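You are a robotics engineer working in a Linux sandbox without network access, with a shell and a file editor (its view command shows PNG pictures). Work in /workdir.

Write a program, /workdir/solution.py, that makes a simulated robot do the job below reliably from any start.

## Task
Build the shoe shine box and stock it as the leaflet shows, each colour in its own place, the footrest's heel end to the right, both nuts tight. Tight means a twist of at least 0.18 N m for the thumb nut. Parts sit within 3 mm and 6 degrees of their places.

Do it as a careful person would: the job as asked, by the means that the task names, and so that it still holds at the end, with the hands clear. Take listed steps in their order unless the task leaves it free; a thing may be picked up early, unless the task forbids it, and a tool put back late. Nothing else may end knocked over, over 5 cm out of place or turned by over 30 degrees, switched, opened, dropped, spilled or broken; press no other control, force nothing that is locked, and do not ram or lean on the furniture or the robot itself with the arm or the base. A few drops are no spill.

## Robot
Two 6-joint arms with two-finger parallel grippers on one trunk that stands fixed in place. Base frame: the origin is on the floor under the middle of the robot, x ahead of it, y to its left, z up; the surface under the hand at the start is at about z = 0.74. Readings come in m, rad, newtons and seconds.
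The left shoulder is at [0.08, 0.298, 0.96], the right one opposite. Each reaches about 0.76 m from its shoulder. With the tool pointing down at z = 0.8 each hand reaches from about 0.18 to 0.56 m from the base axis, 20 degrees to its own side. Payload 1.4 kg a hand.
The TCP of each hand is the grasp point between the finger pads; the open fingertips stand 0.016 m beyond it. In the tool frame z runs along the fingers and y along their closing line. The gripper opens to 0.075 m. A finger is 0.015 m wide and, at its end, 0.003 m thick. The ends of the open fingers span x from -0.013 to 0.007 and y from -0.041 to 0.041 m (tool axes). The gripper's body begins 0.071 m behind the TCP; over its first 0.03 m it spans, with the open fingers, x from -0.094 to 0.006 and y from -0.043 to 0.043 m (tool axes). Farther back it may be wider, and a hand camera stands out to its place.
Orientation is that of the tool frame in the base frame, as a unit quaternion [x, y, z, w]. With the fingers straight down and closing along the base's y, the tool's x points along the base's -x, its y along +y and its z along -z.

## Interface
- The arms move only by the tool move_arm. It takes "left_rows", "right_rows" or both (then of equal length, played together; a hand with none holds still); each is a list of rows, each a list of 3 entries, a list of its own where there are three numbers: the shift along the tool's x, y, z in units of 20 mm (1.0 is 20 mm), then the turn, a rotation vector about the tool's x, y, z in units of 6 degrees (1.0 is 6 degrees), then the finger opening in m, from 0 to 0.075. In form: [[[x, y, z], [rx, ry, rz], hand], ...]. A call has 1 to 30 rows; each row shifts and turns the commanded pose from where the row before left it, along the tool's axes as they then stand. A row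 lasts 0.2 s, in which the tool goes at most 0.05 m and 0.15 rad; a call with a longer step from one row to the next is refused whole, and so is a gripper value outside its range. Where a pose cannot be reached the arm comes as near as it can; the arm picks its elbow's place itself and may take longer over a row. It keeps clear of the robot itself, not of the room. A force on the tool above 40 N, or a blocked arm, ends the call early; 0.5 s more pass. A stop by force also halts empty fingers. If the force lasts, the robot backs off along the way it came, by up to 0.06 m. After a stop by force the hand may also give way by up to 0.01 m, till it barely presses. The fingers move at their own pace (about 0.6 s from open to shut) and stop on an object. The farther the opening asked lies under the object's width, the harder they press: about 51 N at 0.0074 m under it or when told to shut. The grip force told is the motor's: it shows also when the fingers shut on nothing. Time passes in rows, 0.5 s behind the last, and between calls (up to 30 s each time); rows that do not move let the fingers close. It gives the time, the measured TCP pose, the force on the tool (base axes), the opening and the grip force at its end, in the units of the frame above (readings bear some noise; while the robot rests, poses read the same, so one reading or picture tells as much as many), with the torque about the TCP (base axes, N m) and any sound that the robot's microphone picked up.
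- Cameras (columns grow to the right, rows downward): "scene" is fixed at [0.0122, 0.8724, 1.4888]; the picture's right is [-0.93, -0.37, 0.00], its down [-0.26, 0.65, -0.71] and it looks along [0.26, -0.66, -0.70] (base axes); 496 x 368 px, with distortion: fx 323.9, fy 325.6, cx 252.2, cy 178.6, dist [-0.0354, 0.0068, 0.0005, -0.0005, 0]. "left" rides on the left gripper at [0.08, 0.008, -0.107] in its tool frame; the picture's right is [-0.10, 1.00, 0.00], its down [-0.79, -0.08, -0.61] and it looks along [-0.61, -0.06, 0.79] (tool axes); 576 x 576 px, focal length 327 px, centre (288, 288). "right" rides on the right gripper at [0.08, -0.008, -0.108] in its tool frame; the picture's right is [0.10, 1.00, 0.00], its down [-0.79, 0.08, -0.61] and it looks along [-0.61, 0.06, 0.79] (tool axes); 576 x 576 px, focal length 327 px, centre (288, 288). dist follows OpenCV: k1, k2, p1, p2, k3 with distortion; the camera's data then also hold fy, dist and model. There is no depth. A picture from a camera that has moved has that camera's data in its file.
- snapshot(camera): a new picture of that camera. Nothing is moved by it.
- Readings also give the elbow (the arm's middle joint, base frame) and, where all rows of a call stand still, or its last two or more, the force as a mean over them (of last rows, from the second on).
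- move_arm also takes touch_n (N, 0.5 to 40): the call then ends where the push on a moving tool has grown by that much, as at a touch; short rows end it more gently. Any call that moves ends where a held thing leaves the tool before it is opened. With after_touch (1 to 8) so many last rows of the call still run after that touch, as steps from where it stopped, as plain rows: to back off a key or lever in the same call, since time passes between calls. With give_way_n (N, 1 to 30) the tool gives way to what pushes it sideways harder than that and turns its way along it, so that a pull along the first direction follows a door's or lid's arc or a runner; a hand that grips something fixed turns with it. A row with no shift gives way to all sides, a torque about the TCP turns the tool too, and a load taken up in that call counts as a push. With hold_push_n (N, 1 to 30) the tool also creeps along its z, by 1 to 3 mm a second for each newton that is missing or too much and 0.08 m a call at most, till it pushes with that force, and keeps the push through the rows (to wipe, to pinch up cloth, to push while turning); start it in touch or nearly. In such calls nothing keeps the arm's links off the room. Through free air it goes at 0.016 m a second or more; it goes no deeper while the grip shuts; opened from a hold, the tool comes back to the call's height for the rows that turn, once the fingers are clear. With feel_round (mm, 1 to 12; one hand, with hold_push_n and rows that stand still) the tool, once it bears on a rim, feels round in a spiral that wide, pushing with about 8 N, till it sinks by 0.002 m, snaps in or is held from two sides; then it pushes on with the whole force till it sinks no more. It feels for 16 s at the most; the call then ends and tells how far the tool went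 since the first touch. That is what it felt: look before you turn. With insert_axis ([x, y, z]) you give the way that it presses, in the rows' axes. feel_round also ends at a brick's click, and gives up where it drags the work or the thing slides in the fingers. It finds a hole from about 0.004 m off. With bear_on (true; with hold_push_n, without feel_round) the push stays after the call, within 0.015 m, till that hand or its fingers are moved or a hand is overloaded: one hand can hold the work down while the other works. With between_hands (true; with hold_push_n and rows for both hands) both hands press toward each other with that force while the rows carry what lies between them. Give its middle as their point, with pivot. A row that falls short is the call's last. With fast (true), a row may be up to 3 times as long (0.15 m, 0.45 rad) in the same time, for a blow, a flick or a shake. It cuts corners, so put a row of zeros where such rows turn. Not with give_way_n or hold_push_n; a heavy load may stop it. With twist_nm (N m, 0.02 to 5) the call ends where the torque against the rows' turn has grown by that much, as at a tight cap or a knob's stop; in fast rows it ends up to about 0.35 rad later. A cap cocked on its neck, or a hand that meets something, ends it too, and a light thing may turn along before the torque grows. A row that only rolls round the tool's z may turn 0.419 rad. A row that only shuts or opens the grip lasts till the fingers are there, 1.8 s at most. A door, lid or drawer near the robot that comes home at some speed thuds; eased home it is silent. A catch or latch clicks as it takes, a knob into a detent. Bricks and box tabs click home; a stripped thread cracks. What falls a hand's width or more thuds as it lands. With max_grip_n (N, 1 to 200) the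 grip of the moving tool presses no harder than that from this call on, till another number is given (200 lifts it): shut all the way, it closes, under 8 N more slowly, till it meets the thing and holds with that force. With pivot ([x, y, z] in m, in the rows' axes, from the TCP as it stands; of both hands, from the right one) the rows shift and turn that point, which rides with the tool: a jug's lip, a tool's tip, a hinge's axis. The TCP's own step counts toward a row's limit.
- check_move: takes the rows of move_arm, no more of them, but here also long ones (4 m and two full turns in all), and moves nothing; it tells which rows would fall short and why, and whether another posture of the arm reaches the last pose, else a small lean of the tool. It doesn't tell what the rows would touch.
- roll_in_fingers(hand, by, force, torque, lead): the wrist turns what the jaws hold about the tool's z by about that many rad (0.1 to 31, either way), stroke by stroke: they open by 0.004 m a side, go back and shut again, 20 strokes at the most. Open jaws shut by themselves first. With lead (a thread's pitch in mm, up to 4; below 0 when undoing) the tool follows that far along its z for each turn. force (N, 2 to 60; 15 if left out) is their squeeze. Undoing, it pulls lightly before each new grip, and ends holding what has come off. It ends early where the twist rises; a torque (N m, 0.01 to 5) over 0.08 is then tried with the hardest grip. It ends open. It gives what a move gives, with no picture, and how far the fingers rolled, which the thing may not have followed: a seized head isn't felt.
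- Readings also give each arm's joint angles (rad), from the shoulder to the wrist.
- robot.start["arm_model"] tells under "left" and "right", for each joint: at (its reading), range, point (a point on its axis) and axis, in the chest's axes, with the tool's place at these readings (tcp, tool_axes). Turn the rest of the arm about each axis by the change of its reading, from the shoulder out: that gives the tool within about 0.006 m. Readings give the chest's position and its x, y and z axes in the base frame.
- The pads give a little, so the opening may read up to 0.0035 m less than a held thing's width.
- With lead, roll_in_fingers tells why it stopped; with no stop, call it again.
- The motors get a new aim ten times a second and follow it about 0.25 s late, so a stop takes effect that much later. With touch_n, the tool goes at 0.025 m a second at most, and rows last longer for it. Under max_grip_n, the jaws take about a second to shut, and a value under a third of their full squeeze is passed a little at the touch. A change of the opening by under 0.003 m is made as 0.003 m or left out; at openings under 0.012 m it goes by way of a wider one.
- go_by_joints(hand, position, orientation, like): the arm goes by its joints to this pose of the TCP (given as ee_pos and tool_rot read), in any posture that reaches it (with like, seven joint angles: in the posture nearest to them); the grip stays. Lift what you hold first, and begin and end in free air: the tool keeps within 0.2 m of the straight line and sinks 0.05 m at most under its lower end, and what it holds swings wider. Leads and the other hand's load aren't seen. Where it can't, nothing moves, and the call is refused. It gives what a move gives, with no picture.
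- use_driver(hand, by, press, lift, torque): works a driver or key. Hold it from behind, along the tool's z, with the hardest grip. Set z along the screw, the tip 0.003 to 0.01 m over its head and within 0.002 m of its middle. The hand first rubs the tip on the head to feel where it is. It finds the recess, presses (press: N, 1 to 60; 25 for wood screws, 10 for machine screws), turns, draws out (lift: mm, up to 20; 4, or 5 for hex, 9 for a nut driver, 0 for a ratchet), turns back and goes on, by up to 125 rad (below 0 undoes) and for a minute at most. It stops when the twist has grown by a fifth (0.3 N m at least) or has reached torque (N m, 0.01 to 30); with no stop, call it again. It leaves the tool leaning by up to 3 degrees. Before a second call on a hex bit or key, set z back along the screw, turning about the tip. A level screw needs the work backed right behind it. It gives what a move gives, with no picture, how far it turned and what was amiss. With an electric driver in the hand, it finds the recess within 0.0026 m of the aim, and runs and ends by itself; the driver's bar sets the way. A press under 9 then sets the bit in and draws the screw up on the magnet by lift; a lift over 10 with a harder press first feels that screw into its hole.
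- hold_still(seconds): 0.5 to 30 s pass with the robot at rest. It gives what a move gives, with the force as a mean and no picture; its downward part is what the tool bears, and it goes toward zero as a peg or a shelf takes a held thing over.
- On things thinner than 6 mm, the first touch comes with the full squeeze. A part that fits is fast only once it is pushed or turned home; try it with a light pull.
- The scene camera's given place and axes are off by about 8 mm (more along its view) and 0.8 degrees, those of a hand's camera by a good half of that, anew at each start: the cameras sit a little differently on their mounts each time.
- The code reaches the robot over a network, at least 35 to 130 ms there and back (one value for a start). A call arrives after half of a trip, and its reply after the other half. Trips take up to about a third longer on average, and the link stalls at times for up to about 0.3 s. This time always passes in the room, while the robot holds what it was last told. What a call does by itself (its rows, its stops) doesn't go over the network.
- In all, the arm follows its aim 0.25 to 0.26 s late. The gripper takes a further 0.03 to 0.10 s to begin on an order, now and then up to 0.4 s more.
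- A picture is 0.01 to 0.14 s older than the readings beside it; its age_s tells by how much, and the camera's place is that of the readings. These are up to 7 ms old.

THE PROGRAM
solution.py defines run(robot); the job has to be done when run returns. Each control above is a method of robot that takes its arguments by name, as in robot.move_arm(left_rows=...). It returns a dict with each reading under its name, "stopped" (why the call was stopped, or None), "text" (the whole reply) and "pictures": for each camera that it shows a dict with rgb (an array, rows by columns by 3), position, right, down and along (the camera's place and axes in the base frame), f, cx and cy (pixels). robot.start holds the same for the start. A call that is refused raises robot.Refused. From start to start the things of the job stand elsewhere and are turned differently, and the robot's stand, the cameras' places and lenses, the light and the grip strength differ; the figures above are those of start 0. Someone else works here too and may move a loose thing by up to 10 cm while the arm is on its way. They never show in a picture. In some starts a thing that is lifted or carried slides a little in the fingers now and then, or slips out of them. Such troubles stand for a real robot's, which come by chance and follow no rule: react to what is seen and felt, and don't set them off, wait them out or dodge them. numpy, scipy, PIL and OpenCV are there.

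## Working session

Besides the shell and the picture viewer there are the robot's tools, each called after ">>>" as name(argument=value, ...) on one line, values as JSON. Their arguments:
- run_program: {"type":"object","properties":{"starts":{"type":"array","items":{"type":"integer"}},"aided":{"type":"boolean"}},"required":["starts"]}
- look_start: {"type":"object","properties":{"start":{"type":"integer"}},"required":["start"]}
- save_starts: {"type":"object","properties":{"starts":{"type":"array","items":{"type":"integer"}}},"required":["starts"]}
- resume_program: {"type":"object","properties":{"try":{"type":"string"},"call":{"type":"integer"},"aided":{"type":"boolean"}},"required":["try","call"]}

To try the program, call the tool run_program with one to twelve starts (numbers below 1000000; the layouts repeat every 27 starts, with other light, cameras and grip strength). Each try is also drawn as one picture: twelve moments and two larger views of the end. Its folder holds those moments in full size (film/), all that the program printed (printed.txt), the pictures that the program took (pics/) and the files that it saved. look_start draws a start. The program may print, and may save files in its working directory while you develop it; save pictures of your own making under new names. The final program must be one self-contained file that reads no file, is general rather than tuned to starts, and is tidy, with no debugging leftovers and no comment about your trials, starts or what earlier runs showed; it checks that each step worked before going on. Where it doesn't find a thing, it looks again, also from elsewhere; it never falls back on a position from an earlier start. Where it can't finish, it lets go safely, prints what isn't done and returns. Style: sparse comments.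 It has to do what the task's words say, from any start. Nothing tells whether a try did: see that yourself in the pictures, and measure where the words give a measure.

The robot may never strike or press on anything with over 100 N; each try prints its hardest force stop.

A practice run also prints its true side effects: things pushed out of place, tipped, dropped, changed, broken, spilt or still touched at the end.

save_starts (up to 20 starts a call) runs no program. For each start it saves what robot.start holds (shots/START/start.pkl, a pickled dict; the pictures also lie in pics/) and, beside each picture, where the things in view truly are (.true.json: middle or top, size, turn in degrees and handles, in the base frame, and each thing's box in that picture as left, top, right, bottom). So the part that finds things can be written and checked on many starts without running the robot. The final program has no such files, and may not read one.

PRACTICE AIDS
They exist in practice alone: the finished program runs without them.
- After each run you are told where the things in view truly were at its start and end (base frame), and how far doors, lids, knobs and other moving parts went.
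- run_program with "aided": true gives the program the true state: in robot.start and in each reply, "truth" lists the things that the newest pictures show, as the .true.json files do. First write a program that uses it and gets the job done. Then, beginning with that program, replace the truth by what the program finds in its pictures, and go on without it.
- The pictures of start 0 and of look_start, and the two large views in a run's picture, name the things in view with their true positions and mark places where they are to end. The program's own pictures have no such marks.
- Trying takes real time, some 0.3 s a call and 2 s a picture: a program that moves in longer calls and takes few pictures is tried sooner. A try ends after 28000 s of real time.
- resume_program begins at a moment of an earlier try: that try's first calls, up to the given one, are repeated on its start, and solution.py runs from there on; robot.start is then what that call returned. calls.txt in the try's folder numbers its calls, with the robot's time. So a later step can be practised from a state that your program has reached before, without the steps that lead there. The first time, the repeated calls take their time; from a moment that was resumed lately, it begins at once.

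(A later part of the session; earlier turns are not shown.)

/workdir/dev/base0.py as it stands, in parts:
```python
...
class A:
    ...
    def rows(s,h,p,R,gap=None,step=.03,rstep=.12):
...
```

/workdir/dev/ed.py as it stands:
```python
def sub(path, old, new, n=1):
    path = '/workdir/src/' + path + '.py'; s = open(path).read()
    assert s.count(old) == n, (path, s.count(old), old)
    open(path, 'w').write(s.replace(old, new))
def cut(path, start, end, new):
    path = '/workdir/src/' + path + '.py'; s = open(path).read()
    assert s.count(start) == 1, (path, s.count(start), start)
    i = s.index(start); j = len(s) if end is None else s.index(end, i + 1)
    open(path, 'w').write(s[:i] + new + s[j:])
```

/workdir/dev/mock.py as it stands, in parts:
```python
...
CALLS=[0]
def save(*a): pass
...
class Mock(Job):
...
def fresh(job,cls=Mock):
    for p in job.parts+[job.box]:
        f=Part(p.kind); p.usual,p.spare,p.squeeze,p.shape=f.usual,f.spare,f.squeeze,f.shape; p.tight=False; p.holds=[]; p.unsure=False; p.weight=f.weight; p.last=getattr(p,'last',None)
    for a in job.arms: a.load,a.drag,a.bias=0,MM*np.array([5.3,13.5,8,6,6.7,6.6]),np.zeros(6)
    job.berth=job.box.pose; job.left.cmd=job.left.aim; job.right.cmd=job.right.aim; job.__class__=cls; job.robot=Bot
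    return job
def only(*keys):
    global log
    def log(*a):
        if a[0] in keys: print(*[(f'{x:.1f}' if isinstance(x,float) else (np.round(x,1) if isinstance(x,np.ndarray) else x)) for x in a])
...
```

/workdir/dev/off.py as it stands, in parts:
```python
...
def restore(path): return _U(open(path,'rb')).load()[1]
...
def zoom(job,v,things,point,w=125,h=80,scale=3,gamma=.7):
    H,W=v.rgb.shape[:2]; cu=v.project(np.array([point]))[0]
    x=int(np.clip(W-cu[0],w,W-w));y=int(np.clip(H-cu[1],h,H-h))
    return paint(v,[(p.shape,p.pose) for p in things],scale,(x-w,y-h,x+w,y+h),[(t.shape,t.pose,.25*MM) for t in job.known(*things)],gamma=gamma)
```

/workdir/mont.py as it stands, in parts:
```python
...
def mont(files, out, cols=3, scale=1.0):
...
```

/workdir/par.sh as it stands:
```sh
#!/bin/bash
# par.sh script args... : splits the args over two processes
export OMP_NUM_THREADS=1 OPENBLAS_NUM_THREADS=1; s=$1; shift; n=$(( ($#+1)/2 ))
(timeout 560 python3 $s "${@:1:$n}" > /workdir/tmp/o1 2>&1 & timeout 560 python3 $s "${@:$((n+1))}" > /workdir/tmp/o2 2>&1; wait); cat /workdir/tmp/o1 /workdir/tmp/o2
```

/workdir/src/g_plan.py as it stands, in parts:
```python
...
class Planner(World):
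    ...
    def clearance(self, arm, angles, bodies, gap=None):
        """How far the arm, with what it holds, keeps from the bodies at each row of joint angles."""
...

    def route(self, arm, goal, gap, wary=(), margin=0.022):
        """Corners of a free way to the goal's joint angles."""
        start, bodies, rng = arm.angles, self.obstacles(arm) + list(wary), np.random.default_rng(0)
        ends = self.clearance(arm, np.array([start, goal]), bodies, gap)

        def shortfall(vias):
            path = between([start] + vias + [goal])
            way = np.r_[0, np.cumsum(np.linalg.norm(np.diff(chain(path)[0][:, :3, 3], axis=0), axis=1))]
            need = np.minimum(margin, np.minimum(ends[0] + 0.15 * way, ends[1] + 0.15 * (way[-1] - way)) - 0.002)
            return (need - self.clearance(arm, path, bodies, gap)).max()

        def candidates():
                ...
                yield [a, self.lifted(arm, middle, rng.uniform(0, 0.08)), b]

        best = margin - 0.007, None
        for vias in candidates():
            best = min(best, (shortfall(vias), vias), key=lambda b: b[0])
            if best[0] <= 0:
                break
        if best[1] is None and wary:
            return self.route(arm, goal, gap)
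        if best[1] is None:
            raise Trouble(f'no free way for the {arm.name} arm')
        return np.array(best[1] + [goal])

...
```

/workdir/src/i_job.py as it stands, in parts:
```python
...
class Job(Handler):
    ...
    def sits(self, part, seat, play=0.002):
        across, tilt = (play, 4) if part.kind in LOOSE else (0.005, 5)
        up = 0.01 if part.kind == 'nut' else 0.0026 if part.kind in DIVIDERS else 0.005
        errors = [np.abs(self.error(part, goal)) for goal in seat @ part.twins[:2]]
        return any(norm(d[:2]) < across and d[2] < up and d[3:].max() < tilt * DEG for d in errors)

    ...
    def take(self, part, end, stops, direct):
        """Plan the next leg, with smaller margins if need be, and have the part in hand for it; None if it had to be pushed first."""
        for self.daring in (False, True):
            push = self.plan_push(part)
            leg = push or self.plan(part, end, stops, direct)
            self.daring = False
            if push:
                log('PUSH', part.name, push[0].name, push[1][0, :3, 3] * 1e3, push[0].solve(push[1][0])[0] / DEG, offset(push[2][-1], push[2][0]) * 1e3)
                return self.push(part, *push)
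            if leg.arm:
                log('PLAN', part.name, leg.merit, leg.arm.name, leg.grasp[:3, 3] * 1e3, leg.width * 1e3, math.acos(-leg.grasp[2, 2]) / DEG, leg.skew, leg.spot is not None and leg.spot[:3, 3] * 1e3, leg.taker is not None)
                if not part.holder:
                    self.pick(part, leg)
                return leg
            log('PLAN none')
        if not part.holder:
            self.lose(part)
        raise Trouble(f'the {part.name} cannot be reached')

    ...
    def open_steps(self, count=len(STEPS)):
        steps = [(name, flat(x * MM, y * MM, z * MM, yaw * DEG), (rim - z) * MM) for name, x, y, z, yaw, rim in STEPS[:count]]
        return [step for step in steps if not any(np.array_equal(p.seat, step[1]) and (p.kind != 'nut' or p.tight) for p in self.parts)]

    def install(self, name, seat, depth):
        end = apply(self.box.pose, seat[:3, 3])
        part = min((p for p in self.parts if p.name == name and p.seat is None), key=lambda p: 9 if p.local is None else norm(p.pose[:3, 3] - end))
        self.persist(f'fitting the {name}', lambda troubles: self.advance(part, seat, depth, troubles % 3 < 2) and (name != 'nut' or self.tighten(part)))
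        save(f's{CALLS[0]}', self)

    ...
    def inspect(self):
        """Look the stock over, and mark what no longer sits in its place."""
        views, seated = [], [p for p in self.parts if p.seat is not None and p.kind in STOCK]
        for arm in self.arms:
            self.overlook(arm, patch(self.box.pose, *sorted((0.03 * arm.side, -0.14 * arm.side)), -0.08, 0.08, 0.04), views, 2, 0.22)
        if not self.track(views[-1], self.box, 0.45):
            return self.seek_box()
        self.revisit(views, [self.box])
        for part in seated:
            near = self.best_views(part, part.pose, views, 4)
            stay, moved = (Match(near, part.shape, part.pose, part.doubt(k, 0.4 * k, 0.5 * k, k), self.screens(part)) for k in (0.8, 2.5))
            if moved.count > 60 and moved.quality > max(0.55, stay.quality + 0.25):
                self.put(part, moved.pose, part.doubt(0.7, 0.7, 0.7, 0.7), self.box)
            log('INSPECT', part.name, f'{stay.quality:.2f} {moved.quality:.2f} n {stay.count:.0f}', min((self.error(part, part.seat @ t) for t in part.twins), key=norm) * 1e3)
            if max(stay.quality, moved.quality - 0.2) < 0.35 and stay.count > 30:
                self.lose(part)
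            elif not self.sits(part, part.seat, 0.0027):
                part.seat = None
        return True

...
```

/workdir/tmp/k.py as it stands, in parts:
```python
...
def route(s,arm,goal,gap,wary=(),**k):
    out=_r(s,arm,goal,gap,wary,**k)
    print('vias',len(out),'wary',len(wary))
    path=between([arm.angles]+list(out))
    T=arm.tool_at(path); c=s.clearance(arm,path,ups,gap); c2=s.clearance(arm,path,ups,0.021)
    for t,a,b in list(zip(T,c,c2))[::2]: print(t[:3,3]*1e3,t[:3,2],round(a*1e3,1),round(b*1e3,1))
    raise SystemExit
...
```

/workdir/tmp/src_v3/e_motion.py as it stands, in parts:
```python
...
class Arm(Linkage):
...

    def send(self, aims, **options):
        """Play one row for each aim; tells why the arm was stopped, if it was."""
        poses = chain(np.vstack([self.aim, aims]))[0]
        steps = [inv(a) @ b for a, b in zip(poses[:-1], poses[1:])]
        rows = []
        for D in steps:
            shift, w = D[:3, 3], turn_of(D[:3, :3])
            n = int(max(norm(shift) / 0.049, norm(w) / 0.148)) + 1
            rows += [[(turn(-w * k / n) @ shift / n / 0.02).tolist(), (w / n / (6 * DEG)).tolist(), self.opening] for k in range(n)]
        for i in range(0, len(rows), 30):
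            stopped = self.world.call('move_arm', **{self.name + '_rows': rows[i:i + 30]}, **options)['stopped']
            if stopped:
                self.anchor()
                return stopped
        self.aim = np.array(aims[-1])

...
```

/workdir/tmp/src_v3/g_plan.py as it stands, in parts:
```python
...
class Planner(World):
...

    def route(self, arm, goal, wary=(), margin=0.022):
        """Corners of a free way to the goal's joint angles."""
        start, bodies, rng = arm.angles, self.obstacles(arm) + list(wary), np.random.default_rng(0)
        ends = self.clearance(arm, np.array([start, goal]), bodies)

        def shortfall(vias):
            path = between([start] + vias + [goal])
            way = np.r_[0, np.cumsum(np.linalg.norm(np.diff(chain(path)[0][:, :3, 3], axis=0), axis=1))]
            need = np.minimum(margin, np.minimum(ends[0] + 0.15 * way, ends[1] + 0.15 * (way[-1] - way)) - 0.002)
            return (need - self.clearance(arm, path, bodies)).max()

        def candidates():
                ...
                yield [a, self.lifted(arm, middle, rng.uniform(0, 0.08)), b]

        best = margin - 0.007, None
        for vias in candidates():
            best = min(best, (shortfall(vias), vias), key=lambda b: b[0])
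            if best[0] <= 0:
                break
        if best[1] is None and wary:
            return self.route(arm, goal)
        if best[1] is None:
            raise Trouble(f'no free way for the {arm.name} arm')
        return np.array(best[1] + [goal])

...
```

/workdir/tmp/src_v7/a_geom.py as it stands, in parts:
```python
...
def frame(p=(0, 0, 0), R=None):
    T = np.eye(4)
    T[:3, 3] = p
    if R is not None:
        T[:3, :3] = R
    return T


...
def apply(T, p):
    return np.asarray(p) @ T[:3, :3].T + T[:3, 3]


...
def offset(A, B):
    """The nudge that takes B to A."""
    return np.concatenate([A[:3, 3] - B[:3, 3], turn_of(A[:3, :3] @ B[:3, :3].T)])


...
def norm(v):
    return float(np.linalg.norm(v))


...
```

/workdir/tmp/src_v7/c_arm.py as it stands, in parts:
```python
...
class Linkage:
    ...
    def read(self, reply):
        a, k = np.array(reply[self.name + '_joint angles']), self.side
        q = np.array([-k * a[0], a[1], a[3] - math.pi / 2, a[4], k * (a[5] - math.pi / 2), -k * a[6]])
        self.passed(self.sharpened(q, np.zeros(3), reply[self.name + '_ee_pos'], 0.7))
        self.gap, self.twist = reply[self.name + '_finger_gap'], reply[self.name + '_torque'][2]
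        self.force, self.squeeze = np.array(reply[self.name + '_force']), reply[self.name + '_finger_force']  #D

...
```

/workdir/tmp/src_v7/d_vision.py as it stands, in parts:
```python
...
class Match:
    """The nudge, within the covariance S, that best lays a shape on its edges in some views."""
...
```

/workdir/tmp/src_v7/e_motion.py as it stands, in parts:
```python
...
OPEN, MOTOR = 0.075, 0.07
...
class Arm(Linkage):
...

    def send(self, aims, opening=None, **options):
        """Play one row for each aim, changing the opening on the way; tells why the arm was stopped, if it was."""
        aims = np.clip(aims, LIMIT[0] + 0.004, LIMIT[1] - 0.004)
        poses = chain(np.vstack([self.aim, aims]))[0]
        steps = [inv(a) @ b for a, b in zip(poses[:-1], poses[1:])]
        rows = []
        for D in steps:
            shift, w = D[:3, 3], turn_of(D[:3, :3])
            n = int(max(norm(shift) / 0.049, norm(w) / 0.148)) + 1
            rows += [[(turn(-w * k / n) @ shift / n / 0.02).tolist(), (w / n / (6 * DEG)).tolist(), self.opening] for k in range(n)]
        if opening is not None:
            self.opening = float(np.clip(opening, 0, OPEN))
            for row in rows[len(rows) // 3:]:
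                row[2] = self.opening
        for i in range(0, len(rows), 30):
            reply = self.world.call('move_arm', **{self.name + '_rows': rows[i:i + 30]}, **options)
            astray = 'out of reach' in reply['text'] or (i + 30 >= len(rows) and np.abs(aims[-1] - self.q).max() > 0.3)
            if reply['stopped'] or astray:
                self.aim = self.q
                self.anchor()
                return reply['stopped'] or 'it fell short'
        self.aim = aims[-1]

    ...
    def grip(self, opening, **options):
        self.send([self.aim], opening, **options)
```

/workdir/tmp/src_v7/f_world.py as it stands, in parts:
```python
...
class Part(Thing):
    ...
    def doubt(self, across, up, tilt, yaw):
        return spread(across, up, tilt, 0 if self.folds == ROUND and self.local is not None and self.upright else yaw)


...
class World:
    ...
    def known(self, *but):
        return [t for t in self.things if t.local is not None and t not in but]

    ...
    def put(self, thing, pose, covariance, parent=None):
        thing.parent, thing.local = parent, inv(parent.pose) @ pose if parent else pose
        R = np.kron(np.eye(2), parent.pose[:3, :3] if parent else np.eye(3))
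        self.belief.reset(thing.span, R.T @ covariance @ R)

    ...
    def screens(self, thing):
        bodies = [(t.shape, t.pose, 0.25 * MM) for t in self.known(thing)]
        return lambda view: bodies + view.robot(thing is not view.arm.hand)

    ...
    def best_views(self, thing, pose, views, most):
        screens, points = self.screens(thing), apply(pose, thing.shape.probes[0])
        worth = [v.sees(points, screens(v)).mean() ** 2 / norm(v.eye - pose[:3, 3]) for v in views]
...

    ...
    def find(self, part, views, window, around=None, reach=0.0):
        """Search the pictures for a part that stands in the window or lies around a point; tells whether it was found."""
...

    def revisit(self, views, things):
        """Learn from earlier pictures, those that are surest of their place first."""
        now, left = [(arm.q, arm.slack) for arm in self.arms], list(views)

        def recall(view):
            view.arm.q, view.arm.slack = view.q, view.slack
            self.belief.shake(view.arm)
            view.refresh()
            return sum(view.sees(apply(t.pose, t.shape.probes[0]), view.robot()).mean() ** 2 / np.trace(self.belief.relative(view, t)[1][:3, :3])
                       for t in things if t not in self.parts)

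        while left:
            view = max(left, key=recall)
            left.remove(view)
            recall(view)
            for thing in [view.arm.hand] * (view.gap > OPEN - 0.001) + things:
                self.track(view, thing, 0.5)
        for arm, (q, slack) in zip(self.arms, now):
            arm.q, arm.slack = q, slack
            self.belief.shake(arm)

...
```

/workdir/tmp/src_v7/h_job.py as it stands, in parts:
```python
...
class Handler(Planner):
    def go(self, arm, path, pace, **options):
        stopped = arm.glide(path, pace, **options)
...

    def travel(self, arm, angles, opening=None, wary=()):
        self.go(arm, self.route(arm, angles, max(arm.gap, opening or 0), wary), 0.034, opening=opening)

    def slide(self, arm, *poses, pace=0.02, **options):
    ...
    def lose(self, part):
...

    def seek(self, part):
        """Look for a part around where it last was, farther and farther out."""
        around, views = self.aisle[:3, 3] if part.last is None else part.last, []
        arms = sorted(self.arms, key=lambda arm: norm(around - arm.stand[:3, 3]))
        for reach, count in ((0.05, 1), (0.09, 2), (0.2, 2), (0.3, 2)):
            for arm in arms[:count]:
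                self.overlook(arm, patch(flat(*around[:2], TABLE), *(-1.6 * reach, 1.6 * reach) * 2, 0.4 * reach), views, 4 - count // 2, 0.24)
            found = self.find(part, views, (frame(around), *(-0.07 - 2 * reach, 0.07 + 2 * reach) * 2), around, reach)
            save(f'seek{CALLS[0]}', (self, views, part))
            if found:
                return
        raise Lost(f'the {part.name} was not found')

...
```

```bash
cd /workdir; export OMP_NUM_THREADS=1 OPENBLAS_NUM_THREADS=1; grep -n "opening=" src/*.py | cut -c1-150; cat > tmp/e.py <<'E'
exec(open('/workdir/dev/ed.py').read())
sub('e_motion','''    def send(self, aims, opening=None, **options):
        """Play one row for each aim, changing the opening on the way; tells why the arm was stopped, if it was."""''','''    def send(self, aims, **options):
        """Play one row for each aim; tells why the arm was stopped, if it was."""''')
sub('e_motion','''        if opening is not None:
            self.opening = float(np.clip(opening, 0, OPEN))
            for row in rows[len(rows) // 3:]:
                row[2] = self.opening
''','')
sub('e_motion','''        self.send([self.aim], opening, **options)''','''        self.opening = float(np.clip(opening, 0, OPEN))
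        self.send([self.aim], **options)''')
sub('h_job','''        self.go(arm, self.route(arm, angles, max(arm.gap, opening or 0), wary), 0.034, opening=opening)
''','''        """Go by a free way, with the fingers at the narrower of their old and new openings."""
        change = 0 if opening is None else opening - arm.opening
        if change < 0:
            arm.grip(opening)
        self.go(arm, self.route(arm, angles, wary), 0.034)
        if change > 0:
            arm.grip(opening)
''')
sub('g_plan','def route(self, arm, goal, gap, wary=(), margin=0.022):','def route(self, arm, goal, wary=(), margin=0.022):')
sub('g_plan','np.array([start, goal]), bodies, gap)','np.array([start, goal]), bodies)')
sub('g_plan','(need - self.clearance(arm, path, bodies, gap))','(need - self.clearance(arm, path, bodies))')
sub('g_plan','return self.route(arm, goal, gap)','return self.route(arm, goal)')
sub('f_world','''    def revisit(self, views, things):''','''    def find_near(self, part, views, around, reach):
        return self.find(part, views, (frame(around), *(-0.07 - 2 * reach, 0.07 + 2 * reach) * 2), around, reach)

    def recheck(self, part, views):
        """Fit a resting part anew in several pictures; tells whether it is still there."""
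        near = self.best_views(part, part.pose, views, 4)
        stay, moved = (Match(near, part.shape, part.pose, part.doubt(k, 0.4 * k, 0.5 * k, k), self.screens(part)) for k in (0.8, 2.5))
        if moved.count > 60 and moved.quality > max(0.55, stay.quality + 0.25):
            self.put(part, moved.pose, part.doubt(0.7, 0.7, 0.7, 0.7), part.parent)
        log('RECHECK', part.name, f'{stay.quality:.2f} {moved.quality:.2f} n {stay.count:.0f}', offset(moved.pose, stay.pose) * 1e3)
        return max(stay.quality, moved.quality - 0.2) >= 0.35 or stay.count <= 30

    def revisit(self, views, things):''')
cut('i_job','''            near = self.best_views(part, part.pose, views, 4)
            stay, moved''','''                self.lose(part)
            elif not self.sits(part, part.seat, 0.0027)''','''            if not self.recheck(part, views):
''')
sub('h_job','''            found = self.find(part, views, (frame(around), *(-0.07 - 2 * reach, 0.07 + 2 * reach) * 2), around, reach)
            save(f'seek{CALLS[0]}', (self, views, part))
''','''            found = self.find_near(part, views, around, reach)
            save(f'seek{CALLS[0]}', (self, views, part))
            self.review(views, around, part)
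''')
sub('h_job','''    def seek(self, part):''','''    def review(self, views, around, *but):
        """Find anew the loose parts around a point that no longer fit the pictures."""
        near = [p for p in self.known(*but) if p in self.parts and p.seat is None and not p.holder and norm((p.pose[:3, 3] - around)[:2]) < 0.18]
        for part in sorted(near, key=lambda p: -p.shape.reach):
            pose, base = part.pose, part.parent
            if not self.recheck(part, views) and not self.find_near(part, views, apply(pose, part.shape.middle), 0.07):
                self.put(part, pose, part.doubt(2, 1, 1, 2), base)

    def seek(self, part):''')
E
python3 tmp/e.py; grep -n "def inspect" -A18 src/i_job.py; cat > tmp/rv.py <<'E'
exec(open('/workdir/dev/mock.py').read())
only('RECHECK')
for f in sys.argv[1:]:
    job,views,part=restore(f); print(f,part.name)
    for p in job.parts:
        g=Part(p.kind); p.shape=g.shape
    before={id(p):p.pose for p in job.parts if p.local is not None}
    job.review(views,part.last,part)
    for p in job.parts:
        if id(p) in before and norm(offset(p.pose,before[id(p)]))>1e-6: print('  CHANGED',p.name,offset(p.pose,before[id(p)])*1e3,p.pose[:3,2])
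    if os.environ.get('PIC'):
        mont([zoom(job,v,[p for p in job.parts if p.kind in('upright','nut','short divider')],part.last,scale=2.6) for v in views[:4]],'/workdir/tmp/a.png',2,1)
        only('PLAN','PLAN none','TROUBLE','PUSH'); job=fresh(job); job.install(*job.open_steps()[0])
E
PIC=1 timeout 280 python3 tmp/rv.py runs/031_start94/seek148.pk
```

```text
src/e_motion.py:85:    def send(self, aims, opening=None, **options):
src/h_job.py:15:    def travel(self, arm, angles, opening=None, wary=()):
src/h_job.py:16:        self.go(arm, self.route(arm, angles, max(arm.gap, opening or 0), wary), 0.034, opening=opening)
308:    def inspect(self):
309-        """Look the stock over, and mark what no longer sits in its place."""
310-        views, seated = [], [p for p in self.parts if p.seat is not None and p.kind in STOCK]
311-        for arm in self.arms:
312-            self.overlook(arm, patch(self.box.pose, *sorted((0.03 * arm.side, -0.14 * arm.side)), -0.08, 0.08, 0.04), views, 2, 0.22)
313-        if not self.track(views[-1], self.box, 0.45):
314-            return self.seek_box()
315-        self.revisit(views, [self.box])
316-        for part in seated:
317-            if not self.recheck(part, views):
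318-                self.lose(part)
319-            elif not self.sits(part, part.seat, 0.0027):
320-                part.seat = None
321-        return True
322-
323-    def complete(self, count):
324-        """Do what is open of the first steps; tells whether a look afterwards finds them all done."""
325-        while steps := self.open_steps(count):
326-            self.install(*steps[0])
runs/031_start94/seek148.pk short divider
RECHECK footrest 0.86 0.85 n 657 [-0.1  0.1  0.1  1.3  0.2  0.1]
RECHECK upright 0.22 0.26 n 618 [  0.5  -2.4  -1.1  21.5   8.4 -17.1]
RECHECK nut 0.81 0.79 n 29 [-0.1 -0.1 -0.  -5.9  9.9  0. ]
RECHECK nut 0.88 0.89 n 190 [ -0.2  -0.1  -0.1 -10.2  18.9   0. ]
  CHANGED upright [   -7.64    22.71    19.96  1433.46  -970.23 -1168.59] [-0.98 -0.2  -0.03]
PLAN none
PLAN upright 0.8 left [ 9.4  0.  42. ] 50.0 90.0 (-12, 0) [ 407.3  117.9 1014.2] True
PLAN upright 2.3 right [-0.  -0.5 87.3] 16.0 0.0 (0, 0) [240.  20. 740.] False
PLAN short divider 1.9 left [-16.9   0.   29.8] 5.0 14.0 (0, 0) [560. 180. 740.] False
PLAN short divider 2.1 left [-15.   0.  23.] 5.0 0.0 (0, 0) False False
```

View /workdir/tmp/a.png

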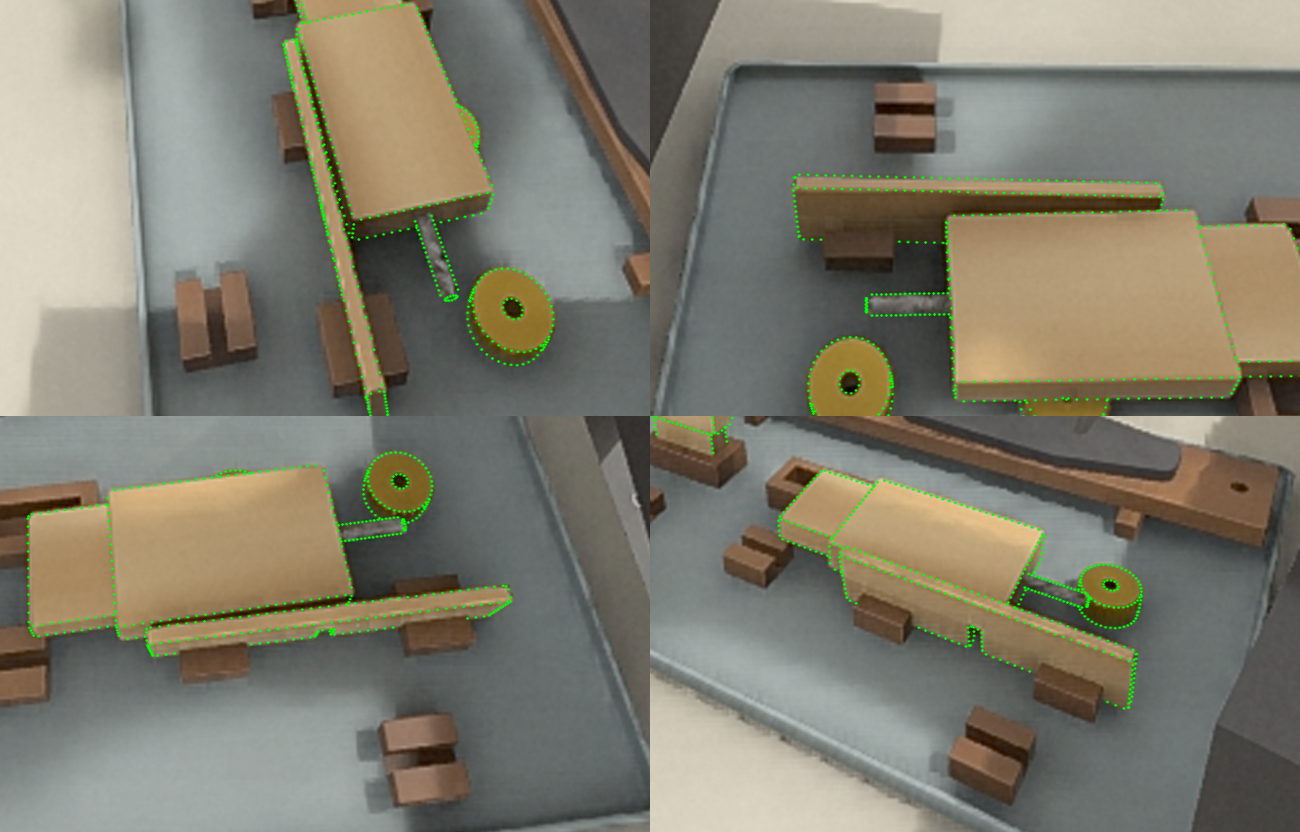

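```bash
cd /workdir; export OMP_NUM_THREADS=1 OPENBLAS_NUM_THREADS=1; ls runs/02[2-9]*/seek*.pk runs/03*/seek*.pk | grep -v 031_start94 | wc -l; timeout 550 ./par.sh tmp/rv.py $(ls runs/02[5-9]*/seek*.pk runs/03*/seek*.pk | grep -v 031_start94 | awk 'NR%2==0' | head -50) 2>&1 | awk '/RECHECK/{ if ($0 ~ / 0\.[0-4][0-9] [01]\.[0-9][0-9] n/) print; next} {print}' | cut -c1-140 | head -90
```

```text
197
runs/028_start54/seek272.pk blue carton
runs/028_start54/seek292.pk blue carton
runs/028_start54/seek312.pk blue carton
runs/028_start54/seek332.pk blue carton
runs/028_start54/seek352.pk blue carton
runs/028_start54/seek372.pk blue carton
runs/028_start54/seek392.pk blue carton
runs/028_start62/seek518.pk long divider
runs/028_start62/seek551.pk long divider
runs/028_start62/seek578.pk long divider
runs/028_start62/seek612.pk short divider
RECHECK long divider 0.14 0.21 n 720 [ 0.1  0.9 -0.2 -3.  29.9 94.6]
RECHECK upright 0.33 0.77 n 644 [ -7.4   4.3   1.1   3.9  17.7 -23.8]
RECHECK nut 0.42 0.84 n 228 [-1.5  1.5  1.1 15.  -1.3  0. ]
  CHANGED nut [-6.06  3.63  0.81 12.74 -1.3   0.  ] [-0.01  0.01  1.  ]
  CHANGED upright [-8.39  4.45  0.65  1.08 15.74 -1.92] [ 0. -0.  1.]
  CHANGED long divider [-164.59 -105.06    4.16   -7.6     4.22 2292.09] [0.   0.01 1.  ]
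  CHANGED short divider [-6.46  3.28  0.88  6.78  5.5   5.66] [0.01 0.01 1.  ]
runs/028_start62/seek651.pk long divider
runs/028_start62/seek680.pk long divider
runs/028_start62/seek704.pk long divider
runs/028_start65/seek151.pk black brush
runs/028_start65/seek293.pk blue carton
runs/028_start67/seek1222.pk black brush
runs/028_start67/seek143.pk short divider
runs/028_start67/seek479.pk flask
runs/028_start71/seek717.pk nut
runs/028_start73/seek300.pk short divider
runs/028_start73/seek321.pk short divider
runs/028_start73/seek341.pk short divider
runs/028_start73/seek361.pk short divider
runs/028_start76/seek189.pk short divider
runs/028_start76/seek209.pk short divider
runs/028_start76/seek229.pk short divider
runs/028_start76/seek249.pk short divider
runs/028_start76/seek269.pk short divider
runs/028_start76/seek289.pk short divider
runs/028_start76/seek309.pk short divider
runs/028_start78/seek178.pk black brush
runs/028_start78/seek400.pk green carton
runs/030_start101/seek1118.pk black brush
runs/030_start101/seek1139.pk natural brush
runs/030_start101/seek1171.pk black brush
runs/030_start101/seek1204.pk black brush
runs/030_start101/seek1225.pk natural brush
runs/030_start101/seek1257.pk black brush
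runs/030_start101/seek1277.pk black brush
runs/030_start102/seek696.pk black brush
runs/030_start102/seek717.pk black brush
runs/030_start102/seek737.pk black brush
runs/030_start102/seek757.pk black brush
runs/030_start102/seek778.pk black brush
runs/030_start102/seek799.pk black brush
runs/030_start102/seek820.pk black brush
runs/030_start102/seek850.pk black brush
runs/030_start102/seek871.pk black brush
runs/030_start102/seek891.pk black brush
```

```bash
cd /workdir; grep -E "PLAN|TROUBLE|RESULT|said|box off|REFIT|seen " runs/031_start89/log.txt | cut -c1-130 | head -120
```

```text
[37] box off [  -77.    -16.5     0.      0.      0.  -1465. ]
[50] box off [0. 0. 0. 0. 0. 0.]
[50] PLAN long divider 2.0 left [-1.9  0.  21.8] 5.0 14.0 (0, 0) False False
[73] seen [  3.8   2.5  10.9  -2.4 -61.8 -18.8]
[91] seen [  4.    0.8  10.1   0.3 -43.5  -7.3]
[111] seen [  5.3   2.7   9.7  15.3 -54.2  -4.5]
[135] seen [  5.    0.7  10.    4.6 -60.9  -4.7]
[152] seen [  6.7   0.9  11.    3.  -52.3  -6. ]
[153] TROUBLE fitting the long divider the long divider does not go in
[155] PLAN long divider 2.3 left [ 1.3  0.1 27.1] 4.3 3.7 (0, 0) False False
[173] seen [  4.1   1.2  11.    0.2 -38.2  -9.7]
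[190] seen [  3.3   0.3  11.4  -3.4 -31.1  -2.2]
[199] RESULT long divider [  2.9   0.7  12.7  -1.  -50.5   2.6]
[199] PLAN long divider 2.1 left [ 0.  0. 22.] 5.0 0.0 (0, 0) False False
[211] TROUBLE fitting the long divider the box had moved
[213] PLAN long divider 2.0 left [ 0.7 -0.1 23.6] 4.3 0.5 (0, 0) [520.  40. 740.] False
[220] PLAN long divider 2.0 left [ 1.9 -0.  21.8] 5.0 14.0 (0, 0) False False
[244] seen [  1.2   0.    0.6   1.5 -29.6   2.2]
[249] RESULT long divider [ 0.3 -0.6 -0.   2.   0.4 -0. ]
[249] PLAN short divider 1.9 left [-28.   0.  30.] 5.0 0.0 (0, 0) False False
[261] TROUBLE fitting the short divider the box had moved
[263] PLAN short divider 2.3 left [-29.3  -0.2  31.4] 4.1 0.4 (0, 0) False False
[269] TROUBLE fitting the short divider the box had moved
[271] PLAN short divider 2.3 left [-29.4  -0.2  31.5] 4.1 0.5 (0, 0) [520. 120. 740.] False
[278] PLAN short divider 2.0 left [13.1  0.  22.8] 5.0 14.0 (0, 0) False False
[304] seen [ 0.3  1.3  0.5 -9.   3.5 -1.8]
[313] RESULT short divider [  1.    0.9  -0.3  -7.2 -33.8   1.6]
[313] PLAN short divider 1.5 left [-30.9   0.   29.5] 5.0 21.0 (5, 0) False False
[340] seen [0.3 0.3 0.5 1.9 1.5 0.6]
[345] RESULT short divider [  1.   -0.1  -0.    0.4 -35.6   2.9]
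[345] PLAN black brush 2.0 right [-1.   0.  50.4] 48.0 7.0 (0, 0) False False
[371] seen [ -0.2   0.5   0.9  -5.3 -13.    0.8]
[374] RESULT black brush [ -0.1   0.4   0.   -5.9 -16.7   5.4]
[374] PLAN brown brush 2.1 right [ 0.   0.  50.5] 48.0 0.0 (0, 0) False False
[398] seen [-0.1  0.4  0.1 -3.6 -7.   0.3]
[401] RESULT brown brush [-0.1  0.3 -0.  -4.8 -5.7 -1. ]
[401] PLAN natural brush 2.1 right [ 0.   0.  50.5] 48.0 0.0 (0, 0) False False
[421] seen [ 0.1  0.5  0.7 -6.5  2.1 -1.4]
[424] RESULT natural brush [-0.   0.6 -0.   0.9 -2.6 -2.5]
[424] PLAN blue carton 0.8 right [ 6.6 -0.  46.5] 48.0 56.0 (-5, 0) [540. 100. 740.] False
[440] PLAN blue carton 2.0 left [ 0.  0. 50.] 48.0 0.0 (-5, 0) False False
[447] TROUBLE fitting the blue carton the blue carton was missed
[457] PLAN blue carton 2.1 left [27.5 20.7 32. ] 64.0 90.0 (0, 0) [ 412.5 -113.6  888.1] True
[463] TROUBLE fitting the blue carton the blue carton was missed
[473] PLAN blue carton 2.1 left [27.5 20.7 32. ] 64.0 90.0 (0, 0) [396.8  56.6 909. ] True
[480] TROUBLE fitting the blue carton the blue carton was missed
[490] PLAN blue carton 2.0 right [-37.1  15.1  32. ] 64.0 90.0 (5, 0) [ 306.6 -142.2  942.3] True
[508] PLAN blue carton 2.0 left [ 3.5 -0.2 48.4] 47.0 0.7 (0, 0) False False
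[523] seen [  0.1  -1.6  -1.2  -6.8 -14.2  -2.7]
[526] RESULT blue carton [-1.5 -2.5 -0.2  1.9 -4.1  1.5]
[526] PLAN blue carton 1.7 left [ 0.  0. 66.] 48.0 0.0 (5, 0) False False
[532] REFIT blue carton q 0.59 -> 0.85 [  5.   -0.3  -1.1  11.1 -86.9   4.7]
[557] seen [  0.8  -0.6  -0.5 -10.8 -19.9   1.2]
[560] RESULT blue carton [-0.6 -0.6 -0.2 -2.4 -3.7 -4.1]
[560] PLAN flask 2.0 right [-1.9  0.  49.8] 48.0 14.0 (0, 0) False False
[574] TROUBLE fitting the flask the box had moved
[576] PLAN flask 2.1 right [-3.  -0.2 50.5] 47.8 14.4 (0, 0) False False
[589] seen [ -0.9  -0.3   0.4 -10.3   4.9   2.9]
[592] RESULT flask [-0.5 -0.2 -0.1  0.8  0.2 -0.7]
[592] PLAN green carton 2.0 right [ 1.9 -0.  49.8] 48.0 14.0 (0, 0) False False
[614] seen [-0.2 -0.6 -0.6 -4.5  2.8  0.9]
[617] RESULT green carton [ 1.3 -0.7 -0.2 -3.7 -7.8  9.2]
[617] PLAN black jar 2.2 right [ 0.  0. 40.] 40.0 0.0 (0, 0) False False
[637] seen [ -1.1  -1.    0.9 -19.3   6.    0. ]
[640] RESULT black jar [ -0.7  -1.2   0.  -41.9   2.5   0. ]
[640] PLAN brown jar 2.2 right [ 0.  0. 40.] 40.0 0.0 (0, 0) False False
[655] seen [ -1.2   0.7   1.1  12.  -11.    0. ]
[658] RESULT brown jar [ -0.4   1.2   0.1  12.3 -18.4   0. ]
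[658] PLAN oxblood jar 2.2 right [ 0.  0. 40.] 40.0 0.0 (0, 0) False False
[673] seen [ 0.3 -0.2  0.3  4.7 -9.8  0. ]
[676] RESULT oxblood jar [  0.8  -0.4  -0.   -9.4 -20.9   0. ]
[676] PLAN neutral jar 2.2 right [ 0.  0. 40.] 40.0 0.0 (0, 0) False False
[695] seen [ -0.5  -0.4   0.5 -11.4   7.7   0. ]
[698] RESULT neutral jar [  0.3   0.2   0.1   9.7 -15.4   0. ]
[698] PLAN black dauber 2.2 right [ 0.  0. 70.] 24.0 0.0 (0, 0) False False
[717] seen [-0.6  0.4 -0.2 -0.2 11.8  0. ]
[720] RESULT black dauber [ -0.6   0.4   2.4 -34.7  22.3   0. ]
[720] PLAN natural dauber 2.2 right [ 0.  0. 70.] 24.0 0.0 (0, 0) False False
[739] seen [-0.1 -0.3  0.3 -2.8 -1.   0. ]
[742] RESULT natural dauber [-0.3 -0.1  0.  -2.1  6.   0. ]
[752] PLAN upright 1.6 left [ 0.   4.6 86.6] 16.0 35.0 (0, 0) False False
[780] seen [ 2.4 -6.8 28.8 -3.1 -1.9  0.9]
[786] REFIT upright q 0.42 -> 0.79 [-17.    2.1   1.3  22.9  29.5 -10.4]
[795] REFIT upright q 0.38 -> 0.78 [ 15.2  -2.1  -2.3 -23.9  -4.   12.4]
[798] seen [  4.9  15.8  27.    3.2 -32.2   6. ]
[802] REFIT upright q 0.72 -> 0.86 [ -4.    2.5   2.8  28.1 -13.2 -16.6]
[805] REFIT upright q 0.54 -> 0.75 [  6.7  -2.4  -1.  -26.1 -20.6  14.1]
[807] REFIT upright q 0.59 -> 0.84 [-8.6  2.6  1.8 30.1 15.1  1.5]
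[820] REFIT upright q 0.58 -> 0.78 [  5.4  -3.1  -3.1 -32.4  18.  -10.7]
[822] REFIT upright q 0.61 -> 0.81 [-6.9  3.6  2.5 34.9 15.3 -3.2]
[823] seen [  2.3   1.1  28.6  -2.   -5.9 -18.6]
[825] REFIT upright q 0.44 -> 0.78 [  7.5  -2.9   0.1 -35.2 -19.5  21.5]
[850] REFIT upright q 0.41 -> 0.79 [-12.3  -0.1   2.   -1.5  47.9 -10.3]
[851] seen [ -0.3 -10.8   4.6 -58.   11.1 -17.2]
[853] REFIT upright q 0.48 -> 0.78 [ 10.3   0.2  -3.7   1.5 -13.3  10.1]
[878] seen [ 1.2  3.3 30.4 13.2 -4.6  0.6]
[879] TROUBLE fitting the upright the upright does not go in
[881] PLAN upright 2.2 left [-0.   5.  88.2] 15.1 37.5 (0, 0) False False
[885] REFIT upright q 0.36 -> 0.74 [-15.9   2.7   0.   31.  -13.4  -1.8]
[888] REFIT upright q 0.37 -> 0.79 [ 17.5  -3.1  -0.3 -38.1 -13.4   6.4]
[902] seen [ -0.4   1.1  -0.1 -13.4  12.1  -3.9]
[905] RESULT upright [-0.1  0.8  0.1 14.2 -0.6 -9.7]
[905] PLAN upright 1.6 left [ 0.   4.6 86.6] 16.0 35.0 (0, 0) False False
[932] seen [ 0.   0.9 -0.  -6.7 10.1 -5.2]
[935] RESULT upright [ 0.   0.4 -0.2  4.   4.8 -6.6]
[935] PLAN footrest 2.0 left [-1.   0.  10.9] 50.0 7.0 (0, 0) False False
[943] REFIT footrest q 0.49 -> 0.81 [-0.1 -0.1 -3.3  4.7  1.2 -2. ]
[960] seen [-0.   1.1  0.   1.   4.2  0.9]
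[963] RESULT footrest [ 0.2  1.8  0.1 14.8  1.8 -1.2]
[963] PLAN nut 1.9 left [ 0.  0. 19.] 25.0 0.0 (0, 0) False False
[979] seen [  0.6  -1.1  -0.2 -22.5   9.7   0. ]
[982] RESULT nut [ -0.3  -0.3   0.1 -13.7  -3.3   0. ]
[1035]   said move_arm stopped in row 4 (left hand): the torque grew by the amount asked; the commanded pose is now the measured o
[1046] PLAN nut 1.4 left [-2.7  2.7 18.1] 25.0 28.0 (0, 0) False False
[1064] seen [  2.8  -9.4   6.3   6.  -15.6   0. ]
[1085] seen [ -2.3  -2.3  -0.8 -10.6   9.6   0. ]
[1088] RESULT nut [-1.1 -3.  -0.2 -4.7 12.1  0. ]
[1101] TROUBLE fitting the nut the box had moved
[1156]   said move_arm stopped in row 4 (right hand): the torque grew by the amount asked; the commanded pose is now the measured 
```

```bash
cd /workdir; awk -F'[][]' '($2>=50 && $2<=112)||($2>=205&&$2<=213)||($2>=254&&$2<=270)' runs/031_start89/log.txt | grep -vE " glide |inch|saved" | cut -c1-120 | head -130
```

```text
[50] track left box q 0.93 n 394 s 13 [ 3.3 -4.9 -0.1 -2.1 -5.1  8.9]
[50] box off [0. 0. 0. 0. 0. 0.]
[50] PLAN long divider 2.0 left [-1.9  0.  21.8] 5.0 14.0 (0, 0) False False
[52] track left parts tray q 0.44 n 117 s 29 [ 0.8 -1.3  1.9 -0.8 -4.3 -5.6]
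[52] track left long divider q 0.82 n 206 s 3 [ -1.   -1.7   0.3 -25.6   8.1  -5.4]
[53] at grasp long divider [-1.4 -1.7  0.5 -1.7 10.  -1.7]
[54] gripped 4.3 51.1 [-0.3  1.2  0.4  8.9  5.2  0.1]
[56] track left long divider q 0.70 n 99 s 2 [-1.6  0.1 -0.2  4.2 -2.5 -0.6]
[56] in hand [ 1.1 -0.1  0.5 -4.  -8.6  1.6]
[58] track left box q 0.91 n 408 s 12 [-1.9  3.   0.7  1.2 -3.8  3.6]
[58] track left stock tray q 0.69 n 41 s 5 [ 0.6  0.8 -0.5  0.9  1.   1.9]
[58] track left long divider q 0.71 n 99 s 6 [ 0.1  0.5 -0.4  7.   1.5 -1.9]
[60] track left box q 0.91 n 388 s 12 [-1.1  0.5  0.   2.2  0.2  1.9]
[60] track left stock tray q 0.73 n 30 s 2 [ 0.5 -0.  -0.1  0.  -0.5  0.5]
[60] track left long divider q 0.74 n 100 s 2 [ 0.1  0.2 -0.2  3.9  0.8 -0.9]
[62] track right box q 0.41 n 451 s 6 [-0.9  1.2  0.2  2.6  0.7  0.4]
[63] low [ 0.5  1.9 37.4  3.6  1.5 -0.5]
[67]   sunk -0.7
[67] tried [ 0.5  0.4 29.  -8.9  6.6 -1.6] [ 3.4 -2.1  0.1]
[69] wriggled [ 1.  -1.4 23.  -2.7 -0.6  0.4] [ 1.1 -1.8  0.4]
[70] down [  3.9   1.9  12.6   7.  -18.   -7.3] [-1.   0.7  6.4]
[71] down [  4.1   1.5  10.2   6.6 -17.9  -8.2] [-3.9  3.2 14.2]
[73] track left box q 0.89 n 340 s 7 [-2.2 -0.1 -0.9  3.2  1.3 -0.8]
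[73] track left long divider q 0.71 n 99 s 13 [ -0.3  -0.   -3.2 -39.9  10.4 -11.9]
[73] seen [  3.8   2.5  10.9  -2.4 -61.8 -18.8]
[75] track left box q 0.91 n 408 s 7 [-0.8 -1.  -0.4 -1.   0.9 -4.6]
[75] track left stock tray q 0.66 n 37 s 0 [-0.1  0.1 -0.1  0.1  0.5  0.3]
[75] track left long divider q 0.65 n 100 s 5 [ 0.1  0.8  1.1 11.3  1.2  0.2]
[77] track left box q 0.91 n 392 s 5 [ 0.3  0.5  0.4 -0.1 -0.8  2.7]
[77] track left stock tray q 0.77 n 27 s 0 [-0.2 -0.1  0.1 -0.1 -0.1 -0.4]
[77] track left long divider q 0.70 n 100 s 4 [-0.1 -0.4 -0.3 -5.3 -1.4  1.5]
[79] track right box q 0.76 n 591 s 84 [-3.9  2.  -0.   6.7  3.  -0.4]
[80] low [-0.5 -3.1 32.9 -8.1  1.4 -2. ]
[85]   sunk -4.6
[85] tried [-2.3 -0.6 25.1  0.8 17.  -0.5] [ 2.3 -1.1 -0.6]
[87] wriggled [-0.7 -2.6 20.9 -7.6  5.9 -0.9] [-3.4  2.2  0.7]
[88] down [  3.2   0.6  10.2   6.  -12.8  -2.8] [ 2.  -1.   7.8]
[89] down [  3.    0.8   8.1   3.8 -13.3  -1.6] [-4.1  1.6 12.7]
[91] track left box q 0.91 n 332 s 2 [-0.6  0.4 -0.8  2.2  0.4  1.1]
[91] track left long divider q 0.76 n 98 s 3 [ -0.2  -0.9  -1.8 -25.6   3.7  -3.2]
[91] seen [  4.    0.8  10.1   0.3 -43.5  -7.3]
[93] track left box q 0.92 n 409 s 6 [ 0.3 -0.6 -0.3 -0.4 -0.8 -4.8]
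[93] track left stock tray q 0.62 n 35 s 1 [-0.5  0.1 -0.2  0.3  0.4 -0.7]
[93] track left long divider q 0.65 n 99 s 3 [ 0.1  0.7  0.5  3.9 -1.   1.3]
[95] track left box q 0.92 n 386 s 3 [ 0.5 -0.2  0.4 -0.4 -1.7  1.9]
[95] track left long divider q 0.71 n 98 s 4 [-0.1 -0.3 -0.4 -4.5 -2.   1.5]
[97] track right box q 0.66 n 453 s 72 [-3.5  2.   0.4  5.3  1.8 -0.7]
[98] low [-1.4 -0.6 34.2  0.7  1.1  0.7]
[105]   sunk -6.2
[105] tried [ -1.6  -1.8  23.5 -11.3   5.4   0.6] [-0.1  1.  -0.3]
[107] wriggled [ 2.  -0.6 21.   1.3 -2.  -2.2] [-2.4  1.4 -0.2]
[108] down [  4.3   2.4   9.4  11.9 -20.7  -4.1] [ 0.7 -0.9  3.7]
[109] down [  4.8   2.4   7.5  11.9 -20.8  -4.7] [ 0.3 -0.1 11.8]
[111] track left box q 0.90 n 323 s 1 [-0.1  0.3 -0.6  1.5 -0.7  1.1]
[111] track left long divider q 0.73 n 100 s 2 [ -0.   -0.3  -1.1 -30.8  -2.1   0.3]
[111] seen [  5.3   2.7   9.7  15.3 -54.2  -4.5]
[205] track left long divider q 0.61 n 98 s 2 [-0.  -0.9 -0.3  0.1  5.8 -6.5]
[205] in hand [0.8 0.1 1.  5.8 1.5 5.9]
[207] track left box q 0.27 n 412 s 33 [ 2.8  0.   0.2 -1.9 -3.1 -2.5]
[207] track left long divider q 0.67 n 98 s 2 [-0.  -0.4 -0.7 -9.1 -1.3  0.3]
[209] track left box q 0.93 n 702 s 10 [-0.3  1.5 -1.4  2.2  2.9  1.1]
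[209] track left parts tray q 0.99 n 29 s 0 [-0.   0.  -0.  -0.   0.   0.1]
[209] track left stock tray q 0.81 n 128 s 3 [-0.6  0.  -0.1  0.2 -0.2 -0.7]
[211] track left box q 0.95 n 706 s 10 [ 1.8  0.8  0.6  0.4 -1.7  1.5]
[211] track left parts tray q 0.83 n 147 s 6 [-0.  -0.5 -0.5 -0.6  0.7 -0.7]
[211] track left stock tray q 0.82 n 117 s 1 [ 0.2  0.1 -0.  -0.2 -0.2  0.2]
[211] track left box q 0.95 n 706 s 2 [ 0.1  0.1  0.   0.   0.5 -0.2]
[211] TROUBLE fitting the long divider the box had moved
[213] PLAN long divider 2.0 left [ 0.7 -0.1 23.6] 4.3 0.5 (0, 0) [520.  40. 740.] False
[255] track left short divider q 0.85 n 64 s 2 [ 0.7  0.4 -0.2  0.2 -4.3  4. ]
[255] in hand [-1.3  0.3  1.1 -1.  -6.9 -3.8]
[257] track left box q 0.25 n 455 s 24 [-0.5 -1.8  1.3 -3.7 -1.8 -2.4]
[257] track left stock tray q 0.91 n 43 s 4 [-0.4  0.1 -0.3  0.6 -1.4 -2.7]
[257] track left short divider q 0.76 n 63 s 2 [ 0.5 -0.2 -0.4 -0.3 -0.9 -1.9]
[259] track left box q 0.94 n 708 s 17 [ 1.2  2.1 -0.5  1.9  0.3  5.4]
[259] track left parts tray q 0.78 n 52 s 4 [-0.2 -0.3 -0.3 -0.4  0.2  0.7]
[259] track left stock tray q 0.85 n 103 s 2 [ 0.5  0.1 -0.  -0.1 -0.1  0.5]
[261] track left box q 0.92 n 698 s 8 [-1.4 -0.1 -0.1 -0.6  2.7  1.3]
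[261] track left parts tray q 0.99 n 31 s 7 [-0.4  0.7 -0.2  0.2  0.8  1.6]
[261] track left stock tray q 0.74 n 115 s 1 [-0.3  0.  -0.1  0.2 -0.3 -0.4]
[261] track left box q 0.93 n 699 s 2 [-0.1  0.1  0.2  0.2 -0.2  0.2]
[261] TROUBLE fitting the short divider the box had moved
[263] PLAN short divider 2.3 left [-29.3  -0.2  31.4] 4.1 0.4 (0, 0) False False
[265] track left box q 0.12 n 453 s 8 [ 0.7  1.1 -0.3  2.2 -0.4 -0.3]
[265] track left stock tray q 0.94 n 45 s 4 [-0.5 -0.8  1.1 -1.8 -1.  -1.6]
[265] track left short divider q 0.86 n 63 s 2 [ 0.7 -0.1 -0.2 -0.2 -4.8 -0.8]
[267] track left box q 0.95 n 709 s 3 [-0.3  0.5 -0.7  2.1  1.3 -0.3]
[267] track left parts tray q 0.79 n 52 s 3 [-0.1 -0.2 -0.2 -0.2 -0.1  0.6]
[267] track left stock tray q 0.87 n 103 s 1 [ 0.1  0.1 -0.2  0.2 -0.1 -0. ]
[269] track left box q 0.92 n 699 s 6 [-0.9  0.3 -0.3  0.   2.4  1.5]
[269] track left parts tray q 0.98 n 30 s 5 [-0.3  0.5 -0.2  0.2  0.6  1.1]
[269] track left stock tray q 0.73 n 115 s 2 [-0.3  0.  -0.1  0.2 -0.5 -0.5]
[269] track left box q 0.93 n 701 s 2 [-0.   0.1  0.2  0.1 -0.1  0.2]
[269] TROUBLE fitting the short divider the box had moved
```

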